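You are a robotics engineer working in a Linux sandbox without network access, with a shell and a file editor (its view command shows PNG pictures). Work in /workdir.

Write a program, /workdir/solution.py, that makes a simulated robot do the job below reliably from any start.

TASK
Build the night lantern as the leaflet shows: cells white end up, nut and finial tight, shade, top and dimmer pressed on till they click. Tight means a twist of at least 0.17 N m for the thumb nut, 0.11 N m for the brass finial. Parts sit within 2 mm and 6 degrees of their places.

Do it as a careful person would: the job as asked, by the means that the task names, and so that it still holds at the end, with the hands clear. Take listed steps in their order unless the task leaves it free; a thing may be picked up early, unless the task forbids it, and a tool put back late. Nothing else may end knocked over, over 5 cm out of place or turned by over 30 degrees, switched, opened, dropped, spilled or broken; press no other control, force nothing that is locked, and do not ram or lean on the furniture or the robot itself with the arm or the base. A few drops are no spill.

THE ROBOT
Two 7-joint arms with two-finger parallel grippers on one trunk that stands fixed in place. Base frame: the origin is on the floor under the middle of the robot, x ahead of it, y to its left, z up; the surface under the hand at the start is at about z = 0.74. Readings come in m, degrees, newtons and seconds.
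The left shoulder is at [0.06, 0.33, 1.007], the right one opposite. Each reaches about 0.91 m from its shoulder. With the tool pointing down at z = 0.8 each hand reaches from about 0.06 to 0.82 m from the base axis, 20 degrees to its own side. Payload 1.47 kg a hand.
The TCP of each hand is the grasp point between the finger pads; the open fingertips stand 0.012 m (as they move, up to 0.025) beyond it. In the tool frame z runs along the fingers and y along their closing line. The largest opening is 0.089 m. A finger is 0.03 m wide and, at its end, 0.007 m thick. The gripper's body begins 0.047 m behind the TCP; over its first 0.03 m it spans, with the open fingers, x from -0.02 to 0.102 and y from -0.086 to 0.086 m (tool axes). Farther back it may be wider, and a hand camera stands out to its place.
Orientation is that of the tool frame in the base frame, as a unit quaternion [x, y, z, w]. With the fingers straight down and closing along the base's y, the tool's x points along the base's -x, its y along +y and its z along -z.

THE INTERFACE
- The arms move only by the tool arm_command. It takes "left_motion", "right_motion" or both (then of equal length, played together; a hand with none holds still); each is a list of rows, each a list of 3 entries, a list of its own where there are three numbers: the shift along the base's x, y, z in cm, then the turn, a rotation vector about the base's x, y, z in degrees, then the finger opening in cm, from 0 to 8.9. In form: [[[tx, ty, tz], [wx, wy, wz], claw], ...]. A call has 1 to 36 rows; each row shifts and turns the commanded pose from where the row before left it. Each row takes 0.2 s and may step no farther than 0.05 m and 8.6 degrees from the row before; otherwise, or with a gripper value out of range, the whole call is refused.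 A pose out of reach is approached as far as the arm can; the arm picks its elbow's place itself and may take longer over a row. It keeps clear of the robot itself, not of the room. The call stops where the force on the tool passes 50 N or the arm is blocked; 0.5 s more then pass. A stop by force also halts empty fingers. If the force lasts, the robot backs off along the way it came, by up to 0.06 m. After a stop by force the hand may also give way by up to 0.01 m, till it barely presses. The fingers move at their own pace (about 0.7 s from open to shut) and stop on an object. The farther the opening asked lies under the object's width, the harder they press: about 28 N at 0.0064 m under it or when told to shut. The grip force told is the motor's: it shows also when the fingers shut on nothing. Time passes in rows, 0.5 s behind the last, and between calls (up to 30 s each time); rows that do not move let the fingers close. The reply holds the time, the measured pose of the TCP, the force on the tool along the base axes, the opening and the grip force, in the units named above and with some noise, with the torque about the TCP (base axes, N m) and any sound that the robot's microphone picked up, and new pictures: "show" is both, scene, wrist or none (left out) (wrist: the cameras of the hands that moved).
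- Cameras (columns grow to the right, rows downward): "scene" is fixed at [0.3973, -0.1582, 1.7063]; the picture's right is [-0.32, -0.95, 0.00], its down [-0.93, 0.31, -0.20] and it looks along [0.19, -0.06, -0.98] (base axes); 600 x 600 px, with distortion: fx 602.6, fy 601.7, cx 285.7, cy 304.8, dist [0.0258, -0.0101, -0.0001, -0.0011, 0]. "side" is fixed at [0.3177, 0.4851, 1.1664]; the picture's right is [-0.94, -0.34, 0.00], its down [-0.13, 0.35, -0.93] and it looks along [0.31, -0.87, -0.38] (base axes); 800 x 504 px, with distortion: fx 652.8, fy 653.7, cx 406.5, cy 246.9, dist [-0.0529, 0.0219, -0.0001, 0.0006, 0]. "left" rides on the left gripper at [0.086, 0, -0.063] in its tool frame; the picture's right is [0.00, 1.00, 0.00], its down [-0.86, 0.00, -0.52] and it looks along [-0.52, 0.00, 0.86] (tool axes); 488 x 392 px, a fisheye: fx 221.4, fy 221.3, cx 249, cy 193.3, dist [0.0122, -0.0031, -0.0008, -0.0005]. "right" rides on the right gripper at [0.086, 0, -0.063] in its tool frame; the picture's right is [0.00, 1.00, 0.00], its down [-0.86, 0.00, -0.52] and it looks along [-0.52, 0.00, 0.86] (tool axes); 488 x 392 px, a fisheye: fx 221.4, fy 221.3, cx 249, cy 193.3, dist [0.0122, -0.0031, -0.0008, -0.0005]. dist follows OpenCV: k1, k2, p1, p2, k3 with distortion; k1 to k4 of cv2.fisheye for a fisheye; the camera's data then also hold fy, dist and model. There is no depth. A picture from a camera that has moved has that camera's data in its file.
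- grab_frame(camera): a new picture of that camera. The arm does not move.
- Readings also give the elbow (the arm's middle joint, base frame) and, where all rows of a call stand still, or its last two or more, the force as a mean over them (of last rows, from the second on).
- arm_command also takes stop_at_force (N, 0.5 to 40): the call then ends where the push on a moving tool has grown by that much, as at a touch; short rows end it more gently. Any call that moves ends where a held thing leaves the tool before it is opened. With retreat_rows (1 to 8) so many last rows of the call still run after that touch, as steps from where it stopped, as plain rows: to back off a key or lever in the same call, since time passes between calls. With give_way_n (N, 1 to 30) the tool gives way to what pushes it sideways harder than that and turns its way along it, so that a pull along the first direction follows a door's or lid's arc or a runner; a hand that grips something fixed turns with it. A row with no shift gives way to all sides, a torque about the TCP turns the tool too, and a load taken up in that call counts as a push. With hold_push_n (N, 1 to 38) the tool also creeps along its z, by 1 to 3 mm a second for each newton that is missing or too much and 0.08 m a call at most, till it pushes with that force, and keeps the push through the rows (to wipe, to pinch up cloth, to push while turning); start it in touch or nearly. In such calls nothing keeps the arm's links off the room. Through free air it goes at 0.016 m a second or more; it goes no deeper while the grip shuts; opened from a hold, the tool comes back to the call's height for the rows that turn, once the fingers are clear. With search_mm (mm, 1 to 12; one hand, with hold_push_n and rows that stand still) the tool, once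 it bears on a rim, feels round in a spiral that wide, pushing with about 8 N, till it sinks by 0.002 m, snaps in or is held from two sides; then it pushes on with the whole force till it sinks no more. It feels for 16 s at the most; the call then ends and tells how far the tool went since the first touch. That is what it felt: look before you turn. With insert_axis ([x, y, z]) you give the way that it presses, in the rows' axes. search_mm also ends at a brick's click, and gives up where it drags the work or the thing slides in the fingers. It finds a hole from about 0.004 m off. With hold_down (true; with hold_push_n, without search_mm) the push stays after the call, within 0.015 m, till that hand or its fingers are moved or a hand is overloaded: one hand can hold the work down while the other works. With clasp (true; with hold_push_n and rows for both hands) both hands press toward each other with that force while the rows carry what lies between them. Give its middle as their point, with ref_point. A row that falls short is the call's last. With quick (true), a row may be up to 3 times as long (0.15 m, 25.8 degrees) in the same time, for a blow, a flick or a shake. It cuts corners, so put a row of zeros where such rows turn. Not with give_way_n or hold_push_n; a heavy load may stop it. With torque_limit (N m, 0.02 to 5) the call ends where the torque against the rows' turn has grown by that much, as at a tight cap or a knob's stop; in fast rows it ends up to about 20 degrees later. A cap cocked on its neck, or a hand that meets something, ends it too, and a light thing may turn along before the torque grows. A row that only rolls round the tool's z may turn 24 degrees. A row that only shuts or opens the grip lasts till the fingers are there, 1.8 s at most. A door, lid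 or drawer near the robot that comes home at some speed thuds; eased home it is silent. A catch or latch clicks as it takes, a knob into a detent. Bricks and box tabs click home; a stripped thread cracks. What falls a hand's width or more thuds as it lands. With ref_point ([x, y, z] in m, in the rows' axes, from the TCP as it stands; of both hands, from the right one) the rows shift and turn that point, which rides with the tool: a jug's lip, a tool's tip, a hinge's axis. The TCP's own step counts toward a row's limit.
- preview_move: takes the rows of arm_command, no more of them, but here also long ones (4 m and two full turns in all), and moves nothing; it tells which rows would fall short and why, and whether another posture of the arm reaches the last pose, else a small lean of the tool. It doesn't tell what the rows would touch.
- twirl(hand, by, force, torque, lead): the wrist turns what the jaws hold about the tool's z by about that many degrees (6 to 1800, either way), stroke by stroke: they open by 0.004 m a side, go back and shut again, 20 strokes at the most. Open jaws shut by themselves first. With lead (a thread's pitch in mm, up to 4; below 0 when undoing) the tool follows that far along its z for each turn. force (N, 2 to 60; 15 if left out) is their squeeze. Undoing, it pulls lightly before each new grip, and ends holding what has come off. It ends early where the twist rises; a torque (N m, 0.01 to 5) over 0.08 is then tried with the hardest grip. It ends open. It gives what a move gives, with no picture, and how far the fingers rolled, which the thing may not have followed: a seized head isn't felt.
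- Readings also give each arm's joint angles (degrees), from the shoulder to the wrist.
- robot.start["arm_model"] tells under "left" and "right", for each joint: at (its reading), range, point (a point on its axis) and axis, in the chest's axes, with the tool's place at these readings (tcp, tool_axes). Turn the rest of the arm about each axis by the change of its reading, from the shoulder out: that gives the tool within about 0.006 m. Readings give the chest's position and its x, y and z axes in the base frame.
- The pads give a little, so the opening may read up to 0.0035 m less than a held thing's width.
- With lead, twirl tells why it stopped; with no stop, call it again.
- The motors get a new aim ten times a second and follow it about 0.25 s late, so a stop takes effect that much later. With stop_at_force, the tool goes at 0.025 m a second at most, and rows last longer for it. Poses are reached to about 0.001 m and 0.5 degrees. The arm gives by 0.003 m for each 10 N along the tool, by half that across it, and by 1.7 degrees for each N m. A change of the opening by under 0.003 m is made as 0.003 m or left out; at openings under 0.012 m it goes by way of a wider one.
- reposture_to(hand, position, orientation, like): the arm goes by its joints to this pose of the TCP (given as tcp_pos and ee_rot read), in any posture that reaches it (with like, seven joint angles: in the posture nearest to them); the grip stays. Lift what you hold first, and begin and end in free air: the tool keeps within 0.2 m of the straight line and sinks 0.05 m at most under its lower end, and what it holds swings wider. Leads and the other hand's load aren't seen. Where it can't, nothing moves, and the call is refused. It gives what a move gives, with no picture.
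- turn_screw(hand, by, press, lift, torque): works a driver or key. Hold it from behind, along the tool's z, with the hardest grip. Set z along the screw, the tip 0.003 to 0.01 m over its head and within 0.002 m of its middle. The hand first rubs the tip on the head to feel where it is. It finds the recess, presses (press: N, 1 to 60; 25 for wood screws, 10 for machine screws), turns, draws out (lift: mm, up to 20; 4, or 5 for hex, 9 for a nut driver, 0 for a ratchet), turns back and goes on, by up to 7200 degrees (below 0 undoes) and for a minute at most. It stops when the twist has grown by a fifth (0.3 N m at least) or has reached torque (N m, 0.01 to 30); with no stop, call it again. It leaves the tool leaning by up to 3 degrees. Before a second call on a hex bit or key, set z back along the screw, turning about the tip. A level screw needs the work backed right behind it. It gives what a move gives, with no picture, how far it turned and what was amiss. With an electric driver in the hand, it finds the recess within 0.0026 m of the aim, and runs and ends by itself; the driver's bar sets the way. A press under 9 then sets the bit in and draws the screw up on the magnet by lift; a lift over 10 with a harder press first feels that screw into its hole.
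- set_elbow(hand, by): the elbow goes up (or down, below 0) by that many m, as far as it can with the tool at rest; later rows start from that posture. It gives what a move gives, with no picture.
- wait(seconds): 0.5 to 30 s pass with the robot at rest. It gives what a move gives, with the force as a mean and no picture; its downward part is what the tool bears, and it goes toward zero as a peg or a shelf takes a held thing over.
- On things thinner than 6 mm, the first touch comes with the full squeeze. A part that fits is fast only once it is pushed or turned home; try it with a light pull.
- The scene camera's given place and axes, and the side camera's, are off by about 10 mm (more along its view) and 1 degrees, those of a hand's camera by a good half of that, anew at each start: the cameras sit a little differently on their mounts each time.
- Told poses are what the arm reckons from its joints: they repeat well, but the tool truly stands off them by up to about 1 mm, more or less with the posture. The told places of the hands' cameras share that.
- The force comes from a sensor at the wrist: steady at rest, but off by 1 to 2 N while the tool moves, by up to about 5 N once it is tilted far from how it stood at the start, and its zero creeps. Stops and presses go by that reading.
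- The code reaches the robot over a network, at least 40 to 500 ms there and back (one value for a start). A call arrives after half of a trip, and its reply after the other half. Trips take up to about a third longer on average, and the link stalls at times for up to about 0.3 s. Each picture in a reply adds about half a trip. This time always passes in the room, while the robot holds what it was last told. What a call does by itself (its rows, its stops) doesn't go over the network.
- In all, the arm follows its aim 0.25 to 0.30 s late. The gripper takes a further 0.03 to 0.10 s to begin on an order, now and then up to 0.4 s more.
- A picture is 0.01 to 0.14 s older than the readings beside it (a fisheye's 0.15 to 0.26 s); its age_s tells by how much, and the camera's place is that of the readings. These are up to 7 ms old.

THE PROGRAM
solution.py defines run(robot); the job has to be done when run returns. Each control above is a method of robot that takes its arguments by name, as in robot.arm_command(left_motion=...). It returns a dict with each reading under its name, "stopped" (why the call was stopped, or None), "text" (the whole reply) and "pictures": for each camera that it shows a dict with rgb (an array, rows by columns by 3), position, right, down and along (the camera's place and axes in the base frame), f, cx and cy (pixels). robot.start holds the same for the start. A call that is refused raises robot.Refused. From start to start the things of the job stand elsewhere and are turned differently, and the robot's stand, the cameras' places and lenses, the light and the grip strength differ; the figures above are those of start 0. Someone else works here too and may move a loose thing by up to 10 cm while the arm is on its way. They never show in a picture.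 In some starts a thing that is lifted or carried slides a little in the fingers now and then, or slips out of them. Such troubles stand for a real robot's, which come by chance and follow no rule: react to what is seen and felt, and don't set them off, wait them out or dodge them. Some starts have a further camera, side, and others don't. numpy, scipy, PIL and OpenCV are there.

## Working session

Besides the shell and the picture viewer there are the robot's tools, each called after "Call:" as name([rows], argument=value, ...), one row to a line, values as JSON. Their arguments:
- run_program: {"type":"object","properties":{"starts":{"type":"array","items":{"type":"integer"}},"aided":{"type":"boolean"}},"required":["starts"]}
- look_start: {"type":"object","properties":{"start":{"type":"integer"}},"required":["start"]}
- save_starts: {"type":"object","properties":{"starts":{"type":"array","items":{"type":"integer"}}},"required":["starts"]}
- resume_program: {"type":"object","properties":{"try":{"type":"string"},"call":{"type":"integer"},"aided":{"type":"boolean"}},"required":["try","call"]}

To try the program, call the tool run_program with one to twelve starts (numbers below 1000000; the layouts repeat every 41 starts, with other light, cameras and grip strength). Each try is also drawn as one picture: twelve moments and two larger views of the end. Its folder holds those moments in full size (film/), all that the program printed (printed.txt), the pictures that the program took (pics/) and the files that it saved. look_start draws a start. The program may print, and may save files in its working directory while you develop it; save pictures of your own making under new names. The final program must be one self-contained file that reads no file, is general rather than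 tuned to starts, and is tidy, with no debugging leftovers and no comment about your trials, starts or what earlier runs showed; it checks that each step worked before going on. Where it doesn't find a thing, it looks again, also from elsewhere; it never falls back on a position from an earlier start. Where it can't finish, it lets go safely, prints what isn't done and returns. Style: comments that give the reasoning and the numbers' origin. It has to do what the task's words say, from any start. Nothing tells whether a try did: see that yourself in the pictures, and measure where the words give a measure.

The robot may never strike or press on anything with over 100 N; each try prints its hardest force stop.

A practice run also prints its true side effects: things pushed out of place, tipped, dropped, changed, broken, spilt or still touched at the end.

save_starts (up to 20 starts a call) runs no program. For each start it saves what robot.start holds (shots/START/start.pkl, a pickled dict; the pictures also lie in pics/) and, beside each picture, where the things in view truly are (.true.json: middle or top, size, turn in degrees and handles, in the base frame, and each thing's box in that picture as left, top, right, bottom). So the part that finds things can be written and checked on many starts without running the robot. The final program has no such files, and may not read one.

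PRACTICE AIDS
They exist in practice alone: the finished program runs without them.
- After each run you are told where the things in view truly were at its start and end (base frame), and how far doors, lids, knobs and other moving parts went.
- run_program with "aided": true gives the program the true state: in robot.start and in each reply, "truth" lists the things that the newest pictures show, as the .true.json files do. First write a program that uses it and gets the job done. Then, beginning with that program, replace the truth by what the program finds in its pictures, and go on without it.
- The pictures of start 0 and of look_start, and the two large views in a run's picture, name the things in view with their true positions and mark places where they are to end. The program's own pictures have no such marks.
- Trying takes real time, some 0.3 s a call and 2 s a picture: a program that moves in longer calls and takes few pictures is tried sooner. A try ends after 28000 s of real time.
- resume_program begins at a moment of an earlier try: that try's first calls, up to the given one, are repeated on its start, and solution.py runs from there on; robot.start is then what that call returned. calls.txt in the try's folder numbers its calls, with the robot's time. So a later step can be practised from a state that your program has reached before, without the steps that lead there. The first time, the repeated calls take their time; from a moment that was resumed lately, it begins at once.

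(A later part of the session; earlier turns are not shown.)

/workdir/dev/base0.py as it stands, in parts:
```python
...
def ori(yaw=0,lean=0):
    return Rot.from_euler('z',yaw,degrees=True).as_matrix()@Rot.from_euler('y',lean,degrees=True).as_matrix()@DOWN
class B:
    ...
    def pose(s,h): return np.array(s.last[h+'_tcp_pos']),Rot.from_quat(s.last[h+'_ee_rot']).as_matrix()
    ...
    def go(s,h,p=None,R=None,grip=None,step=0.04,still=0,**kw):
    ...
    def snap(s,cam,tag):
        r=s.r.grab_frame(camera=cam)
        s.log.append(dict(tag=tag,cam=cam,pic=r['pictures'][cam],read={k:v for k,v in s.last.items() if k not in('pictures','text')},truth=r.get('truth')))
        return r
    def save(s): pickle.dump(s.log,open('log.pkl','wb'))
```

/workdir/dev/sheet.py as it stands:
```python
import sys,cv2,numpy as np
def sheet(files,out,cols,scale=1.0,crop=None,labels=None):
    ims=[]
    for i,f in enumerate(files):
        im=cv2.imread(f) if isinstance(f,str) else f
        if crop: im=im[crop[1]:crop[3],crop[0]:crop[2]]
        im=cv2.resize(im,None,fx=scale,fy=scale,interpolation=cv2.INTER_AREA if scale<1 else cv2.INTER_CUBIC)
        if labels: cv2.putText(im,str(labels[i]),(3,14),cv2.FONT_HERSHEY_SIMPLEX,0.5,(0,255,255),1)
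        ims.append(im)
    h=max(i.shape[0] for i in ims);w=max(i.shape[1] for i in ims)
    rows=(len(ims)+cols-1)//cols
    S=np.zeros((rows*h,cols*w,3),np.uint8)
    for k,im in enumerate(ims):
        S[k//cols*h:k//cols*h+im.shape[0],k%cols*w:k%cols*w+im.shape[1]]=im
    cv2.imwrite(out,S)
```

View /workdir/view/a.png

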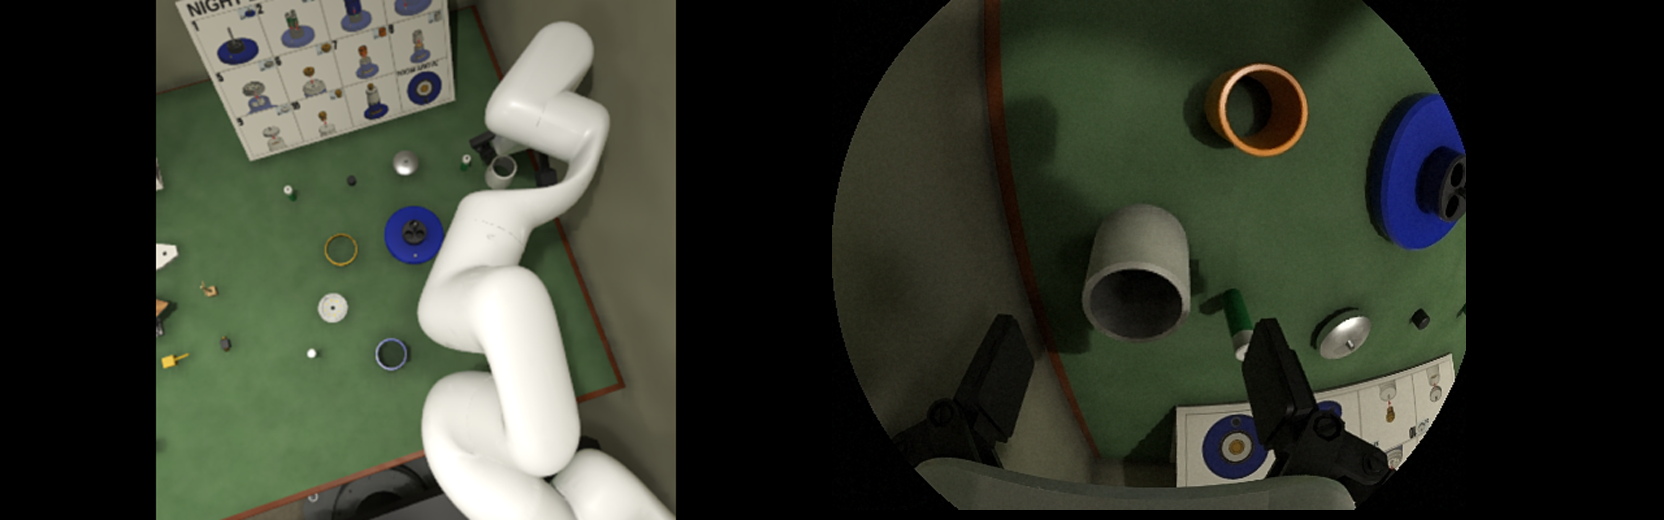

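```bash
cd /workdir; cat > dev/common.py <<'E'
import numpy as np, cv2, pickle, json, glob, sys
sys.path.insert(0,'/workdir/dev')
from sheet import sheet
from scipy.spatial.transform import Rotation as Rot
def truth(s):
    T={}
    for f in glob.glob(f'/workdir/shots/{s}/pics/*.true.json'):
        for t in json.load(open(f))['things']: T[(t['name'],tuple(t['centre']))]=t
    return list(T.values())
def start(s): return pickle.load(open(f'/workdir/shots/{s}/start.pkl','rb'))
def project(p,X,pos=None,R=None):
    R=np.array([p['right'],p['down'],p['along']]).T if R is None else R
    pos=p['position'] if pos is None else pos
    c=(np.asarray(X)-pos)@R; d=p['dist']
    if p['model']=='fisheye':
        r=np.hypot(c[...,0],c[...,1])+1e-12; t=np.arctan2(r,c[...,2]); t2=t*t
        s=t*(1+t2*(d[0]+t2*(d[1]+t2*(d[2]+t2*d[3]))))/r
        x,y=c[...,0]*s,c[...,1]*s
    else:
        a,b=c[...,0]/c[...,2],c[...,1]/c[...,2]; r2=a*a+b*b; k=1+r2*(d[0]+r2*(d[1]+r2*d[4]))
        x=a*k+2*d[2]*a*b+d[3]*(r2+2*a*a); y=b*k+d[2]*(r2+2*b*b)+2*d[3]*a*b
    return np.stack([p['f']*x+p['cx'],p['fy']*y+p['cy']],-1)
def ortho(p,z=0.74,x0=0.2,x1=1.1,y0=-0.7,y1=0.35,res=0.002):
    xs=np.arange(x1,x0,-res); ys=np.arange(y1,y0,-res)
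    X=np.stack(np.broadcast_arrays(xs[:,None],ys[None,:],z),-1)
    uv=project(p,X).astype(np.float32)
    return cv2.remap(p['rgb'],uv[...,0],uv[...,1],cv2.INTER_LINEAR),xs,ys
E
python3 -c "
import sys;sys.path.insert(0,'dev')
from common import *
ims=[]
for s in range(30):
    d=start(s);T=truth(s);p=d['pictures']['scene']
    o,xs,ys=ortho(p)
    f=o.astype(float); g=(f[...,1]>1.15*f[...,0])&(f[...,1]>1.15*f[...,2])&(f[...,1]>15)
    e=[ys[np.nonzero(r)[0].max()] for r,x in zip(g,xs) if r.sum()>20 and 0.35<x<0.9]
    w=[t for t in T if 'winch' in t['name']][0]
    L=[t for t in T if t['name'] not in('anchor winch','foremast','deck crane') and 'leaf' not in t['name'] and 'tower' not in t['name']]
    m=min(L,key=lambda t:t['centre'][1]); fx=max(L,key=lambda t:t['centre'][0])
    c=np.array([t['centre'][:2] for t in L]); r=np.array([t['size'][0]/2 for t in L])
    D=np.linalg.norm(c[:,None]-c,axis=-1)-r[:,None]-r+np.eye(len(c))*9
    reach=np.minimum(np.linalg.norm(c-[.06,.33],axis=1),np.linalg.norm(c-[.06,-.33],axis=1))
    print(s,w['centre'][:2],w['yaw'],'edge %.3f'%(np.percentile(e,20)),'rel %.3f'%(np.percentile(e,20)-w['centre'][1]),m['name'],'%.3f'%(m['centre'][1]-w['centre'][1]+0.66),'far %.3f'%(fx['centre'][0]-w['centre'][0]),'gap %.3f'%D.min(),'reach %.3f'%reach.max(),p['position'].round(2),int(p['f']),p['rgb'].shape[:2],int(d['pictures']['right']['f']),d['pictures']['right']['rgb'].shape[:2])
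    ims.append(o[:,:,::-1].copy())
sheet(ims[12:30],'view/a.png',6,0.6,labels=range(12,30))
"
```

```text
0 [0.525, 0.115] -90.0 edge -0.522 rel -0.637 lantern shade 0.080 far 0.232 gap 0.033 reach 0.743 [ 0.4  -0.16  1.71] 602 (600, 600) 221 (392, 488)
1 [0.525, 0.165] -90.0 edge -0.490 rel -0.655 lantern top 0.107 far 0.222 gap 0.039 reach 0.717 [ 0.25 -0.31  1.72] 759 (600, 600) 221 (392, 488)
2 [0.575, 0.115] -90.0 edge -0.548 rel -0.663 brass finial 0.096 far 0.226 gap 0.028 reach 0.780 [ 0.37 -0.12  1.76] 607 (600, 600) 221 (392, 488)
3 [0.475, 0.165] -90.0 edge -0.468 rel -0.633 lantern top 0.106 far 0.251 gap 0.035 reach 0.712 [ 0.36 -0.21  1.75] 678 (600, 600) 221 (392, 488)
4 [0.475, 0.065] -90.0 edge -0.618 rel -0.683 dimmer cap 0.087 far 0.266 gap 0.024 reach 0.745 [ 0.4  -0.38  1.74] 635 (600, 600) 221 (392, 488)
5 [0.475, 0.165] -90.0 edge -0.482 rel -0.647 lantern top 0.099 far 0.249 gap 0.038 reach 0.712 [ 0.37 -0.14  1.71] 597 (600, 600) 221 (392, 488)
6 [0.475, 0.115] -90.0 edge -0.546 rel -0.661 lantern foot 0.060 far 0.258 gap 0.023 reach 0.716 [ 0.39 -0.35  1.72] 719 (600, 600) 221 (392, 488)
7 [0.525, 0.115] -90.0 edge -0.544 rel -0.659 dimmer cap 0.061 far 0.232 gap 0.026 reach 0.722 [ 0.27 -0.21  1.68] 708 (600, 600) 221 (392, 488)
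8 [0.575, 0.115] -90.0 edge -0.532 rel -0.647 lantern top 0.079 far 0.257 gap 0.027 reach 0.817 [ 0.43 -0.22  1.77] 547 (600, 600) 221 (392, 488)
9 [0.475, 0.115] -90.0 edge -0.534 rel -0.649 lantern top 0.054 far 0.199 gap 0.034 reach 0.616 [ 0.35 -0.25  1.76] 584 (600, 600) 221 (392, 488)
10 [0.475, 0.165] -90.0 edge -0.472 rel -0.637 lantern top 0.086 far 0.227 gap 0.032 reach 0.684 [ 0.29 -0.09  1.72] 669 (600, 600) 221 (392, 488)
11 [0.475, 0.165] -90.0 edge -0.488 rel -0.653 brass finial 0.065 far 0.255 gap 0.028 reach 0.684 [0.34 0.08 1.66] 695 (600, 600) 221 (392, 488)
12 [0.475, 0.115] -90.0 edge -0.514 rel -0.629 dimmer cap 0.109 far 0.252 gap 0.039 reach 0.678 [ 0.35 -0.18  1.77] 597 (600, 600) 221 (392, 488)
13 [0.475, 0.165] -90.0 edge -0.462 rel -0.627 dimmer cap 0.068 far 0.234 gap 0.032 reach 0.665 [ 0.39 -0.24  1.73] 650 (600, 600) 221 (392, 488)
14 [0.475, 0.165] -90.0 edge -0.480 rel -0.645 lantern top 0.168 far 0.287 gap 0.029 reach 0.756 [ 0.26 -0.12  1.75] 650 (600, 600) 221 (392, 488)
15 [0.525, 0.115] -90.0 edge -0.544 rel -0.659 lantern shade 0.132 far 0.248 gap 0.036 reach 0.761 [ 0.44 -0.06  1.71] 674 (600, 600) 221 (392, 488)
16 [0.475, 0.165] -90.0 edge -0.496 rel -0.661 lantern shade 0.154 far 0.225 gap 0.042 reach 0.663 [ 0.37 -0.08  1.79] 699 (600, 600) 221 (392, 488)
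17 [0.525, 0.115] -90.0 edge -0.512 rel -0.627 green cell 0.029 far 0.236 gap 0.040 reach 0.732 [ 0.4  -0.12  1.78] 549 (600, 600) 221 (392, 488)
18 [0.475, 0.165] -90.0 edge -0.512 rel -0.677 lantern shade 0.077 far 0.237 gap 0.035 reach 0.673 [ 0.24 -0.05  1.75] 625 (600, 600) 221 (392, 488)
19 [0.475, 0.165] -90.0 edge -0.498 rel -0.663 lantern top 0.081 far 0.224 gap 0.027 reach 0.661 [0.39 0.03 1.7 ] 685 (600, 600) 221 (392, 488)
20 [0.525, 0.165] -90.0 edge -0.462 rel -0.627 lantern top 0.142 far 0.239 gap 0.028 reach 0.764 [ 0.27 -0.05  1.79] 834 (600, 600) 221 (392, 488)
21 [0.575, 0.165] -90.0 edge -0.498 rel -0.663 brass finial 0.077 far 0.221 gap 0.041 reach 0.758 [ 0.34 -0.07  1.75] 571 (600, 600) 221 (392, 488)
22 [0.475, 0.065] -90.0 edge -0.574 rel -0.639 thumb nut 0.096 far 0.234 gap 0.038 reach 0.695 [ 0.41 -0.23  1.71] 670 (600, 600) 221 (392, 488)
23 [0.475, 0.115] -90.0 edge -0.548 rel -0.663 lantern shade 0.066 far 0.234 gap 0.037 reach 0.664 [ 0.25 -0.31  1.72] 834 (600, 600) 221 (392, 488)
24 [0.525, 0.165] -90.0 edge -0.486 rel -0.651 dimmer cap 0.142 far 0.277 gap 0.032 reach 0.747 [ 0.33 -0.2   1.78] 559 (600, 600) 221 (392, 488)
25 [0.525, 0.115] -90.0 edge -0.520 rel -0.635 lantern shade 0.081 far 0.226 gap 0.031 reach 0.692 [ 0.39 -0.04  1.73] 613 (600, 600) 221 (392, 488)
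26 [0.475, 0.165] -90.0 edge -0.476 rel -0.641 dimmer cap 0.151 far 0.241 gap 0.027 reach 0.686 [ 0.39 -0.23  1.73] 825 (600, 600) 221 (392, 488)
27 [0.475, 0.165] -90.0 edge -0.482 rel -0.647 dimmer cap 0.059 far 0.264 gap 0.027 reach 0.735 [ 0.39 -0.09  1.73] 745 (600, 600) 221 (392, 488)
28 [0.475, 0.165] -90.0 edge -0.446 rel -0.611 lantern top 0.183 far 0.259 gap 0.029 reach 0.698 [ 0.15 -0.13  1.75] 834 (600, 600) 221 (392, 488)
29 [0.475, 0.165] -90.0 edge -0.480 rel -0.645 thumb nut 0.095 far 0.218 gap 0.028 reach 0.697 [ 0.25 -0.28  1.75] 834 (600, 600) 221 (392, 488)
```

View /workdir/view/a.png

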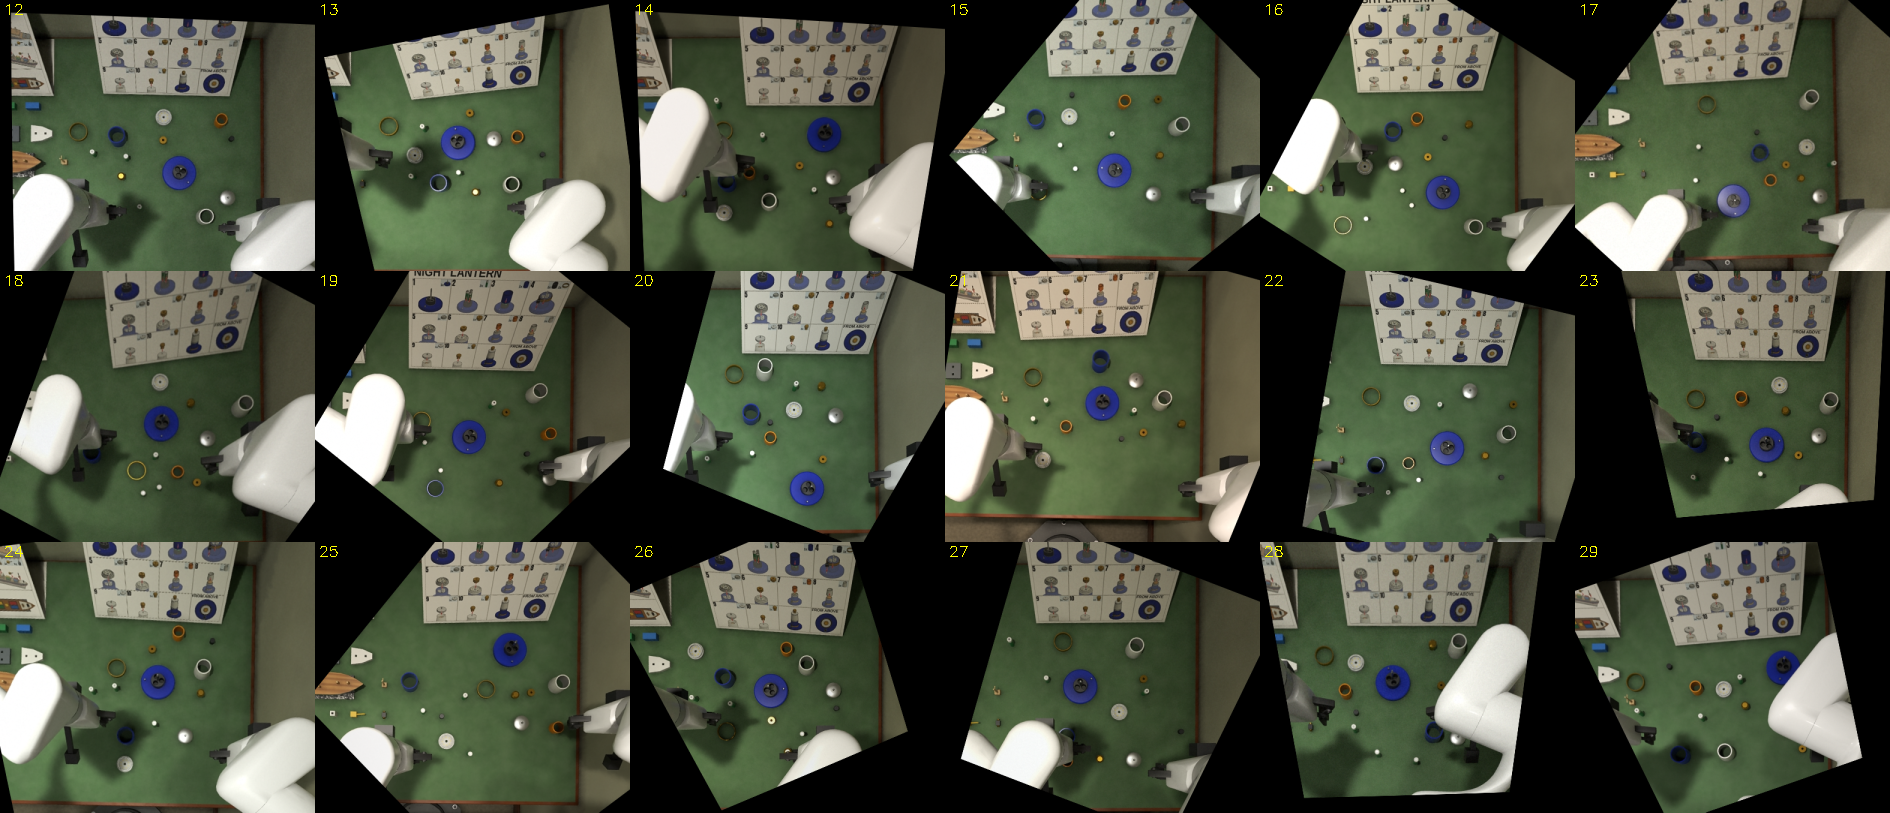

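```bash
cd /workdir; cat dev/base0.py > solution.py; cat >> solution.py <<'E'
def run(robot):
    b=B(robot)
    T=robot.start['truth']
    r=b.go('left',[0.35,0.4,1.05])
    h='right'
    b.go(h,[0.55,-0.2,1.0],ori(0,0),still=1); b.snap(h,'s')
    for yaw,lean,z in [(45,15,0.93),(100,-15,0.9),(150,20,0.92),(200,0,0.88),(250,-15,0.95),(290,10,0.9),(200,0,0.95)]:
        b.go(h,[0.57,-0.2,z],ori(yaw,lean),still=1); b.snap(h,'cal')
    print(b.last['text'])
    b.go(h,[0.57,-0.2,0.95],ori(100,0))
    f=[t for t in T if 'foot' in t['name']][0]
    yaw=100
    for t in T:
        if t['name'] in('anchor winch','foremast','deck crane') or np.hypot(t['centre'][0]-.06,t['centre'][1]+.33)>0.7 or t['centre'][1]<-0.42: continue
        x,y,_=t['centre']; top=t['foot_top_z'][1]
        c=np.array([x,y,0])
        for yaw,d in ([(0,0.05),(90,0.07),(180,0.03),(270,0.06),(180,0.08)] if t is f else [(0,0.07),(180,0.02)]):
            R=ori(yaw,0); p=c-R[:,0]*d
            if np.hypot(p[0]-.06,p[1]+.33)>0.71: continue
            z=max(top+0.02,0.815 if t is not f else 0.85)
            if np.hypot(p[0]-f['centre'][0],p[1]-f['centre'][1])<0.08: z=0.85
            p0,R0=b.pose(h); b.go(h,[p0[0],p0[1],0.88])
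            if abs(yaw-lastyaw(R0))>100: b.go(h,[p0[0],p0[1],0.88],ori((yaw+lastyaw(R0))/2))
            b.go(h,[p[0],p[1],0.88],R)
            b.go(h,[p[0],p[1],z],still=1); b.snap(h,t['name'])
    b.save()
def lastyaw(R):
    a=np.degrees(np.arctan2(-R[1,0],-R[0,0])); return a+360 if a<-40 else a
E
```

```text
(no output)
```

Call:
run_program(starts=[10,19,26], aided=true)

```text
start 10: the program ran to its end; ended at 212 s after 136 calls; force stops 1, the hardest at 50 N; side effects: none; picture: runs/004_start10/film.png
truly, at the start (base frame, m): lantern foot middle [0.569, -0.144, 0.783], turned -90.0 degrees; green cell middle [0.625, 0.019, 0.765], turned -94.0 degrees; green cell middle [0.575, -0.028, 0.765], turned 30.0 degrees; green cell middle [0.488, -0.201, 0.765], turned -150.0 degrees; battery barrel middle [0.372, 0.021, 0.766], turned -13.0 degrees; brass collar middle [0.688, -0.1, 0.746], turned -158.0 degrees; light plate middle [0.702, 0.095, 0.747], turned -3.0 degrees; amber filter middle [0.43, -0.187, 0.757], turned -82.0 degrees; thumb nut middle [0.487, -0.265, 0.748], turned 165.0 degrees; lantern shade middle [0.659, -0.267, 0.766], turned 65.0 degrees; lantern top middle [0.602, -0.409, 0.753], turned -124.0 degrees; brass finial middle [0.427, -0.25, 0.754], turned 66.0 degrees; dimmer cap middle [0.566, -0.247, 0.747], turned -6.0 degrees; anchor winch middle [0.475, 0.165, 0.747], turned -90.0 degrees; foremast middle [0.575, 0.165, 0.771], turned -90.0 degrees; deck crane middle [0.475, 0.25, 0.755], turned -90.0 degrees
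truly, at the end (base frame, m): lantern foot middle [0.569, -0.144, 0.783], turned -90.0 degrees; green cell middle [0.625, 0.019, 0.765], turned -94.0 degrees; green cell middle [0.575, -0.028, 0.765], turned 30.0 degrees; green cell middle [0.488, -0.201, 0.765], turned -150.0 degrees; battery barrel middle [0.372, 0.021, 0.766], turned -13.0 degrees; brass collar middle [0.688, -0.1, 0.746], turned -158.0 degrees; light plate middle [0.702, 0.095, 0.747], turned -3.0 degrees; amber filter middle [0.43, -0.187, 0.757], turned -82.0 degrees; thumb nut middle [0.487, -0.265, 0.748], turned 165.0 degrees; lantern shade middle [0.659, -0.267, 0.766], turned 65.0 degrees; lantern top middle [0.602, -0.409, 0.753], turned -124.0 degrees; brass finial middle [0.427, -0.25, 0.754], turned 66.0 degrees; dimmer cap middle [0.566, -0.247, 0.747], turned -6.0 degrees; lantern leaflet middle [0.849, -0.234, 0.873], turned -91.0 degrees; crane tower middle [0.475, 0.33, 0.755], turned -90.0 degrees; model hull middle [0.565, 0.406, 0.802], turned -90.0 degrees
time_s: 22.1
left_tcp_pos: [0.3496, 0.399, 1.0493]
left_ee_rot: [0.0, 1.0, 0.0, 0.0]
left_contact_force: [-0.1, 0.0, 0.0]
left_moment: [0.0, -0.02, 0.0]
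left_gripper_width: 0.0888
left_grasp_force: 0.0
left_joint angles: [26.0, -42.0, -27.7, 134.4, -18.2, 84.5, -173.5]
left_elbow: [-0.074, 0.4229, 1.2561]
right_tcp_pos: [0.5694, -0.1999, 0.9502]
right_ee_rot: [0.984, 0.176, 0.0, 0.003]
right_contact_force: [-0.1, 0.1, -0.1]
right_moment: [-0.01, -0.03, 0.01]
right_gripper_width: 0.0888
right_grasp_force: 0.0
right_joint angles: [-120.8, -16.9, 130.2, 105.2, 13.9, 64.4, -15.8]
right_elbow: [0.155, -0.25, 1.2779]
right joints allow a turn about the tool's z of: [220.0, -160.0]
chest position: [0.0001, 0.0001, 1.007]
chest axes: [[1.0, 0.0, 0.0], [0.0, 1.0, 0.0], [0.0, 0.0, 1.0]]
STOP stopped in row 2 (right hand): the force on the tool passed its limit at 50 N (the readings are from after the stop); the commanded pose is now the measured one

start 19: the program ran to its end; ended at 243 s after 149 calls; force stops 2, the hardest at 61 N; side effects: none; picture: runs/004_start19/film.png
truly, at the start (base frame, m): lantern foot middle [0.554, -0.145, 0.783], turned -98.0 degrees; green cell middle [0.441, -0.049, 0.765], turned 170.0 degrees; green cell middle [0.529, 0.003, 0.765], turned -86.0 degrees; green cell middle [0.659, -0.216, 0.765], turned -57.0 degrees; battery barrel middle [0.382, -0.032, 0.766], turned -88.0 degrees; brass collar middle [0.606, 0.014, 0.746], turned -103.0 degrees; light plate middle [0.682, 0.107, 0.747], turned -112.0 degrees; amber filter middle [0.566, -0.405, 0.757], turned 97.0 degrees; thumb nut middle [0.637, -0.266, 0.748], turned 149.0 degrees; lantern shade middle [0.699, -0.361, 0.766], turned -178.0 degrees; lantern top middle [0.422, -0.414, 0.753], turned 128.0 degrees; brass finial middle [0.403, -0.244, 0.754], turned 107.0 degrees; dimmer cap middle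 [0.501, -0.339, 0.747], turned 158.0 degrees; foremast middle [0.575, 0.165, 0.771], turned -90.0 degrees; anchor winch middle [0.475, 0.165, 0.747], turned -90.0 degrees; deck crane middle [0.475, 0.25, 0.755], turned -90.0 degrees
truly, at the end (base frame, m): lantern foot middle [0.554, -0.145, 0.783], turned -98.0 degrees; green cell middle [0.441, -0.049, 0.765], turned 170.0 degrees; green cell middle [0.529, 0.003, 0.765], turned -86.0 degrees; green cell middle [0.659, -0.216, 0.765], turned -57.0 degrees; battery barrel middle [0.382, -0.032, 0.766], turned -88.0 degrees; brass collar middle [0.606, 0.014, 0.746], turned -103.0 degrees; light plate middle [0.682, 0.107, 0.747], turned -112.0 degrees; amber filter middle [0.566, -0.405, 0.757], turned 97.0 degrees; thumb nut middle [0.637, -0.266, 0.748], turned 149.0 degrees; lantern shade middle [0.699, -0.361, 0.766], turned -178.0 degrees; lantern top middle [0.422, -0.414, 0.753], turned 128.0 degrees; brass finial middle [0.403, -0.244, 0.754], turned 107.0 degrees; dimmer cap middle [0.501, -0.339, 0.747], turned 158.0 degrees; crane tower middle [0.475, 0.33, 0.755], turned -90.0 degrees; model hull middle [0.565, 0.406, 0.802], turned -90.0 degrees; deck crane middle [0.475, 0.25, 0.755], turned -90.0 degrees
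time_s: 22.3
left_tcp_pos: [0.3501, 0.3998, 1.0508]
left_ee_rot: [0.0, 1.0, 0.0, 0.0]
left_contact_force: [0.1, 0.1, -0.1]
left_moment: [-0.01, 0.02, 0.0]
left_gripper_width: 0.0888
left_grasp_force: 0.0
left_joint angles: [23.0, -40.8, -25.9, 134.1, -16.7, 84.0, -175.3]
left_elbow: [-0.075, 0.412, 1.26]
right_tcp_pos: [0.5702, -0.2016, 0.9493]
right_ee_rot: [0.985, 0.173, 0.001, -0.002]
right_contact_force: [0.0, -0.1, 0.0]
right_moment: [0.02, 0.0, 0.01]
right_gripper_width: 0.0888
right_grasp_force: 0.3
right_joint angles: [-120.6, -17.1, 129.5, 105.4, 14.9, 64.2, -16.3]
right_elbow: [0.1551, -0.2491, 1.277]
right joints allow a turn about the tool's z of: [220.0, -160.0]
chest position: [0.0002, -0.0001, 1.0069]
chest axes: [[1.0, 0.0, 0.0], [0.0, 1.0, 0.0], [0.0, 0.0, 1.0]]
STOP stopped in row 3 (right hand): the force on the tool passed its limit at 50 N (the readings are from after the stop); the commanded pose is now the measured one
STOP stopped in row 11 (right hand): the force on the tool passed its limit at 61 N (the readings are from after the stop); the commanded pose is now the measured one

start 26: the program ran to its end; ended at 235 s after 131 calls; force stops 0; side effects: none; picture: runs/004_start26/film.png
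truly, at the start (base frame, m): lantern foot middle [0.581, -0.127, 0.783], turned 6.0 degrees; green cell middle [0.554, 0.122, 0.765], turned 75.0 degrees; green cell middle [0.534, 0.0, 0.765], turned -173.0 degrees; green cell middle [0.437, -0.231, 0.765], turned -31.0 degrees; battery barrel middle [0.619, 0.021, 0.766], turned 85.0 degrees; brass collar middle [0.447, 0.021, 0.746], turned 99.0 degrees; light plate middle [0.714, 0.123, 0.747], turned -50.0 degrees; amber filter middle [0.716, -0.18, 0.757], turned 178.0 degrees; thumb nut middle [0.484, -0.129, 0.748], turned -74.0 degrees; lantern shade middle [0.662, -0.245, 0.766], turned 85.0 degrees; lantern top middle [0.583, -0.333, 0.753], turned -122.0 degrees; brass finial middle [0.38, -0.183, 0.754], turned 68.0 degrees; dimmer cap middle [0.524, -0.344, 0.747], turned -90.0 degrees; anchor winch middle [0.475, 0.165, 0.747], turned -90.0 degrees; foremast middle [0.575, 0.165, 0.771], turned -90.0 degrees; deck crane middle [0.475, 0.25, 0.755], turned -90.0 degrees
truly, at the end (base frame, m): lantern foot middle [0.581, -0.127, 0.783], turned 6.0 degrees; green cell middle [0.554, 0.122, 0.765], turned 75.0 degrees; green cell middle [0.534, 0.0, 0.765], turned -173.0 degrees; green cell middle [0.437, -0.231, 0.765], turned -31.0 degrees; battery barrel middle [0.619, 0.021, 0.766], turned 85.0 degrees; brass collar middle [0.447, 0.021, 0.746], turned 99.0 degrees; light plate middle [0.714, 0.123, 0.747], turned -50.0 degrees; amber filter middle [0.716, -0.18, 0.757], turned 178.0 degrees; thumb nut middle [0.484, -0.129, 0.748], turned -74.0 degrees; lantern shade middle [0.662, -0.245, 0.766], turned 85.0 degrees; lantern top middle [0.583, -0.333, 0.753], turned -122.0 degrees; brass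 finial middle [0.38, -0.183, 0.754], turned 68.0 degrees; dimmer cap middle [0.524, -0.344, 0.747], turned -90.0 degrees; crane tower middle [0.475, 0.33, 0.755], turned -90.0 degrees; model hull middle [0.565, 0.406, 0.802], turned -90.0 degrees; deck crane middle [0.475, 0.25, 0.755], turned -90.0 degrees
time_s: 26.6
left_tcp_pos: [0.3496, 0.3995, 1.0508]
left_ee_rot: [0.0, 1.0, 0.0, 0.0]
left_contact_force: [0.2, 0.1, 0.3]
left_moment: [-0.02, 0.04, -0.01]
left_gripper_width: 0.0887
left_grasp_force: 0.0
left_joint angles: [27.5, -42.5, -28.7, 134.1, -19.0, 85.0, -172.7]
left_elbow: [-0.074, 0.4281, 1.2541]
right_tcp_pos: [0.5699, -0.1997, 0.9497]
right_ee_rot: [0.985, 0.174, 0.0, 0.0]
right_contact_force: [0.0, 0.0, -0.3]
right_moment: [0.0, 0.0, 0.0]
right_gripper_width: 0.0887
right_grasp_force: 0.1
right_joint angles: [-120.6, -17.0, 129.8, 105.3, 14.5, 64.3, -15.9]
right_elbow: [0.1551, -0.2491, 1.2769]
right joints allow a turn about the tool's z of: [220.0, -160.0]
chest position: [-0.0002, -0.0, 1.0069]
chest axes: [[1.0, 0.0, 0.0], [0.0, 1.0, 0.0], [0.0, 0.0, 1.0]]
```

```bash
cd /workdir; python3 -c "
import sys;sys.path.insert(0,'dev')
from common import *
for s in (10,19):
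  L=pickle.load(open(f'runs/004_start{s}/log.pkl','rb'))
  for i,l in enumerate(L):
    r=l['read']
    if r['right_tcp_pos'][1]<-0.33 or r['stopped']: print(s,i,l['tag'],r['right_tcp_pos'],r['right_ee_rot'],r['right_contact_force'],r['right_joint angles'],r['right_elbow'],bool(r['stopped']))
L=pickle.load(open(f'runs/004_start26/log.pkl','rb'))
sheet([l['pic']['rgb'][:,:,::-1].copy() for l in L[:12]],'view/a.png',4,1.0,labels=range(12))
"; grep -n -i "stop" runs/004_start1[09]/calls.txt
```

```text
10 27 lantern top [0.6719, -0.4091, 0.8148] [0.0, 1.0, 0.001, 0.003] [-0.1, 0.3, 0.0] [-139.0, -80.4, 92.0, 84.3, 80.5, 88.9, 137.0] [0.3131, -0.18, 1.0539] False
10 28 lantern top [0.5838, -0.4176, 0.8769] [0.999, 0.011, -0.022, 0.027] [-0.5, 1.4, 0.4] [-125.5, -62.9, 92.5, 103.6, 60.0, 81.1, -47.2] [0.255, -0.147, 1.1381] True
19 23 amber filter [0.6356, -0.4053, 0.8145] [0.0, 1.0, 0.001, 0.001] [0.1, 0.0, -0.3] [-133.0, -89.6, 82.5, 94.5, 89.1, 97.4, 132.4] [0.2981, -0.1511, 1.0161] False
19 24 amber filter [0.5468, -0.4054, 0.8152] [1.0, 0.008, -0.026, 0.013] [0.0, 0.0, 0.0] [-120.3, -83.8, 85.6, 113.4, 79.2, 92.0, -55.0] [0.2519, -0.1051, 1.043] False
19 27 lantern shade [0.769, -0.3611, 0.8141] [-0.002, 1.0, 0.001, -0.002] [0.1, 0.0, -0.2] [-160.8, -86.5, 85.3, 40.2, 91.4, 96.0, 158.7] [0.353, -0.2829, 1.0291] False
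19 28 lantern shade [0.6789, -0.3607, 0.8144] [1.0, 0.0, 0.0, 0.0] [0.1, 0.0, -0.3] [-135.8, -91.0, 80.8, 82.9, 92.0, 99.0, -38.5] [0.3062, -0.1629, 1.011] False
19 29 lantern top [0.4919, -0.4138, 0.8521] [-0.001, 1.0, -0.004, 0.001] [0.3, 1.9, 0.2] [-116.9, -95.9, 73.3, 125.6, 84.9, 106.6, 117.4] [0.2381, -0.0918, 0.9919] True
19 30 lantern top [0.4015, -0.4142, 0.8147] [1.0, 0.007, -0.007, 0.008] [0.2, 0.3, -0.2] [-102.2, -87.4, 80.7, 144.5, 79.8, 92.7, -68.1] [0.1729, -0.0549, 1.029] False
19 33 dimmer cap [0.571, -0.3386, 0.8148] [-0.001, 1.0, 0.001, 0.0] [0.2, 0.1, 0.0] [-115.2, -89.7, 82.3, 111.7, 86.9, 97.2, 132.7] [0.232, -0.0869, 1.0158] False
19 34 dimmer cap [0.4807, -0.3388, 0.8154] [1.0, -0.001, 0.0, 0.001] [0.3, 0.1, -0.2] [-100.0, -78.3, 85.2, 131.5, 78.0, 85.8, -51.5] [0.161, -0.0569, 1.071] False
```

View /workdir/view/a.png

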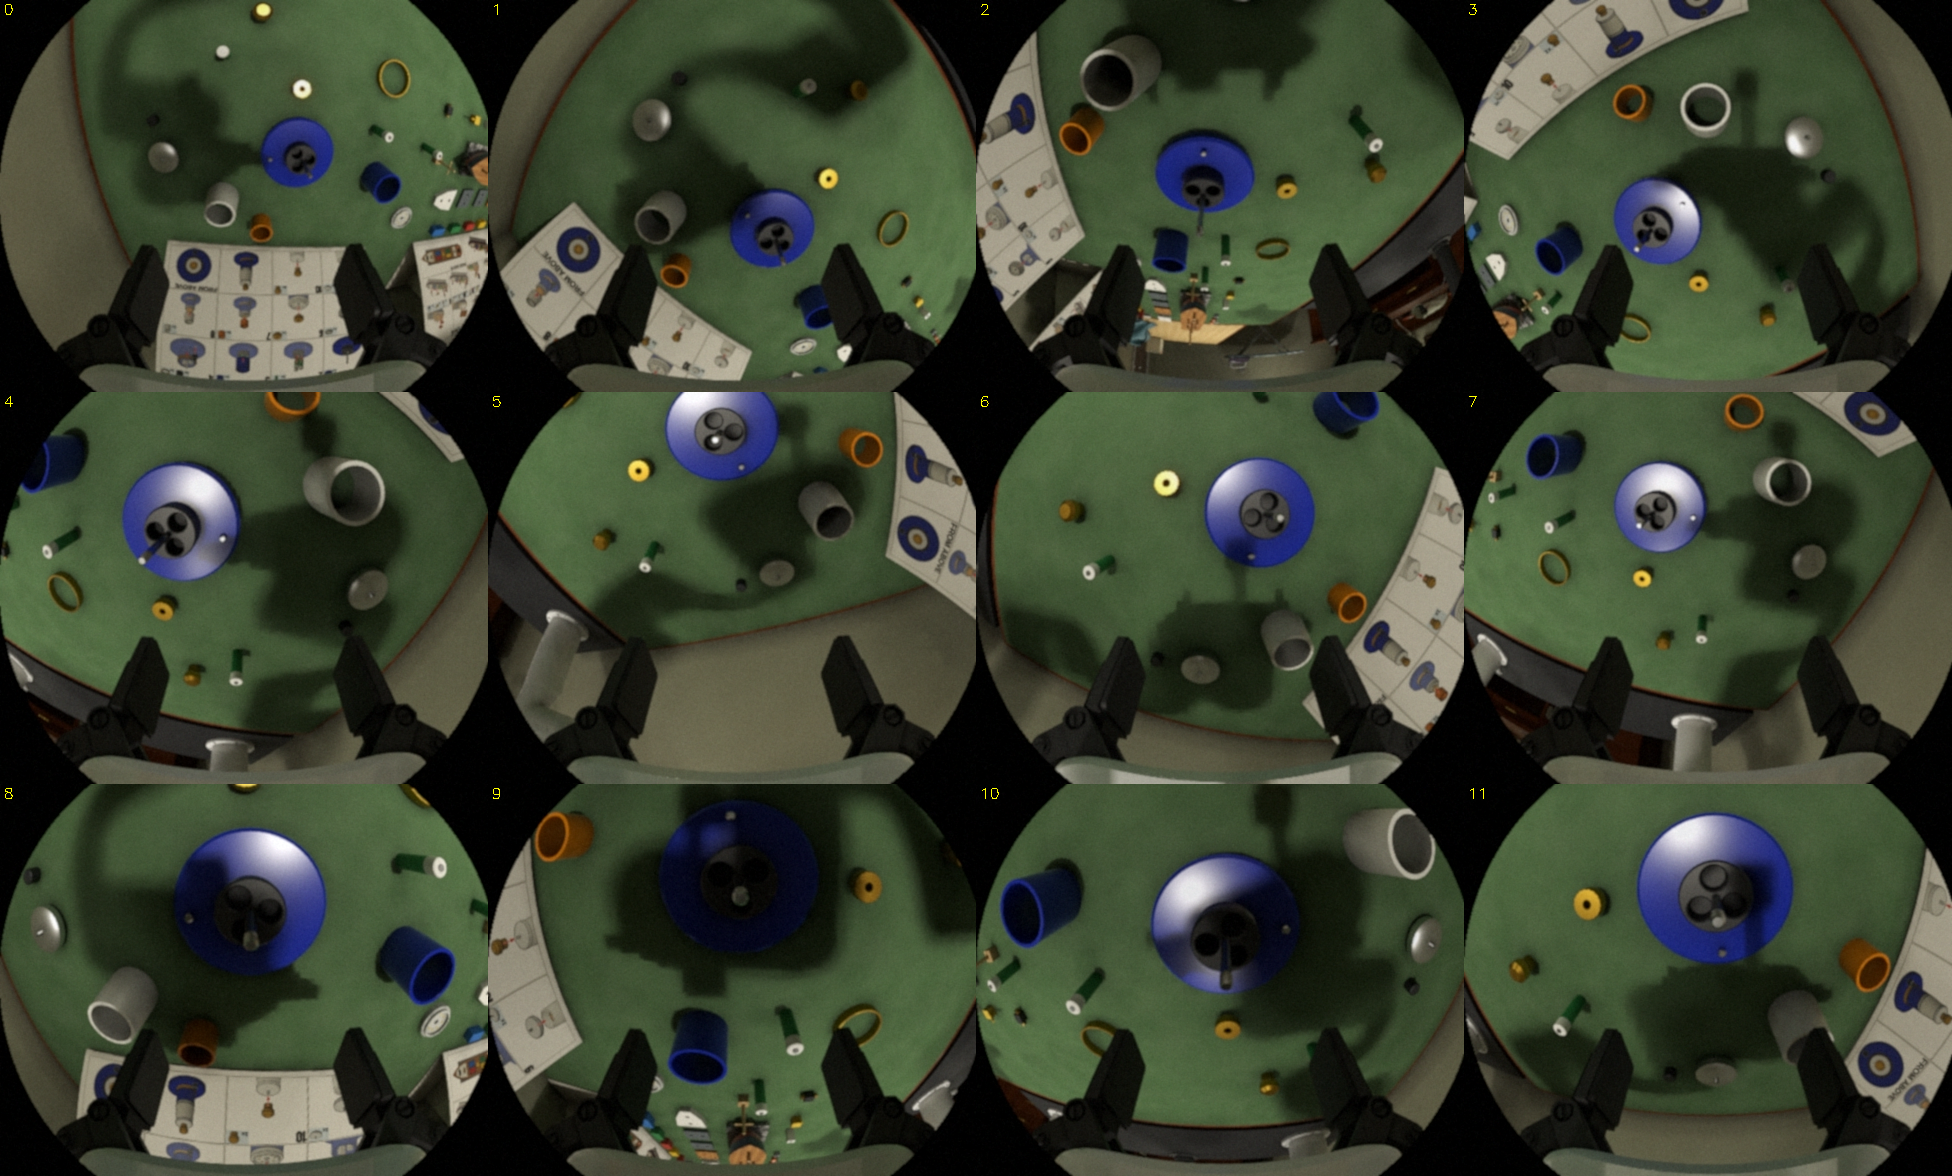

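```bash
cd /workdir; cat > dev/zoom.py <<'E'
from common import *
def view(p,X,half,size=300,gamma=0.6,up=np.array([0,0,1.])):
    "virtual pinhole view centred on X, upright"
    a=X-p['position']; d=np.linalg.norm(a); a/=d
    r=np.cross(a,up); r/=np.linalg.norm(r); dn=np.cross(a,r)
    g=np.linspace(-half,half,size)
    P=X+g[None,:,None]*r+g[:,None,None]*dn
    uv=project(p,P).astype(np.float32)
    im=cv2.remap(p['rgb'],uv[...,0],uv[...,1],cv2.INTER_CUBIC).astype(float)
    im=(np.clip(im/max(np.percentile(im,99.5),1),0,1)**gamma*255).astype(np.uint8)
    return im[:,:,::-1].copy(),d,np.degrees(np.arccos(-a[2]))
E
python3 -c "
import sys;sys.path.insert(0,'dev')
from zoom import *
Ls=[(s,pickle.load(open(f,'rb'))) for s,f in [(0,'runs/003_start0/log.pkl'),(10,'runs/004_start10/log.pkl'),(19,'runs/004_start19/log.pkl')]]
def best(name,n=6):
    C=[]
    for s,L in Ls:
        for t in truth(s):
            if name not in t['name']: continue
            X=np.array(t['centre'])
            for l in L:
                p=l['pic'];uv=project(p,X);d=np.linalg.norm(X-p['position'])
                if 70<uv[0]<430 and 40<uv[1]<250 and d<0.2:
                    a=np.degrees(np.arccos((p['position']-X)[2]/d))
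                    br=p['rgb'][int(uv[1])-15:int(uv[1])+15,int(uv[0])-15:int(uv[0])+15].mean()
                    C.append((a,d*(1+20/br),p,X,t))
    out=[]
    for lo,hi,k in((0,25,2),(25,50,2),(50,90,2)):
        c=sorted([c for c in C if lo<=c[0]<hi],key=lambda c:c[1])[:k]
        for a,_,p,X,t in c:
            im,d,a=view(p,X,max(t['size'])*0.62+0.004,320); cv2.putText(im,'%s %.0f %.0f'%(name,d*1000,a),(3,14),0,0.5,(0,255,255),1); out.append(im)
    return (out+[np.zeros((320,320,3),np.uint8)]*6)[:6]
sheet(sum([best(n) for n in ['foot','cell','barrel','collar']],[]),'view/a.png',6)
sheet(sum([best(n) for n in ['nut','shade','top','finial','cap']],[]),'view/b.png',6,0.9)
"
```

```text
(no output)
```

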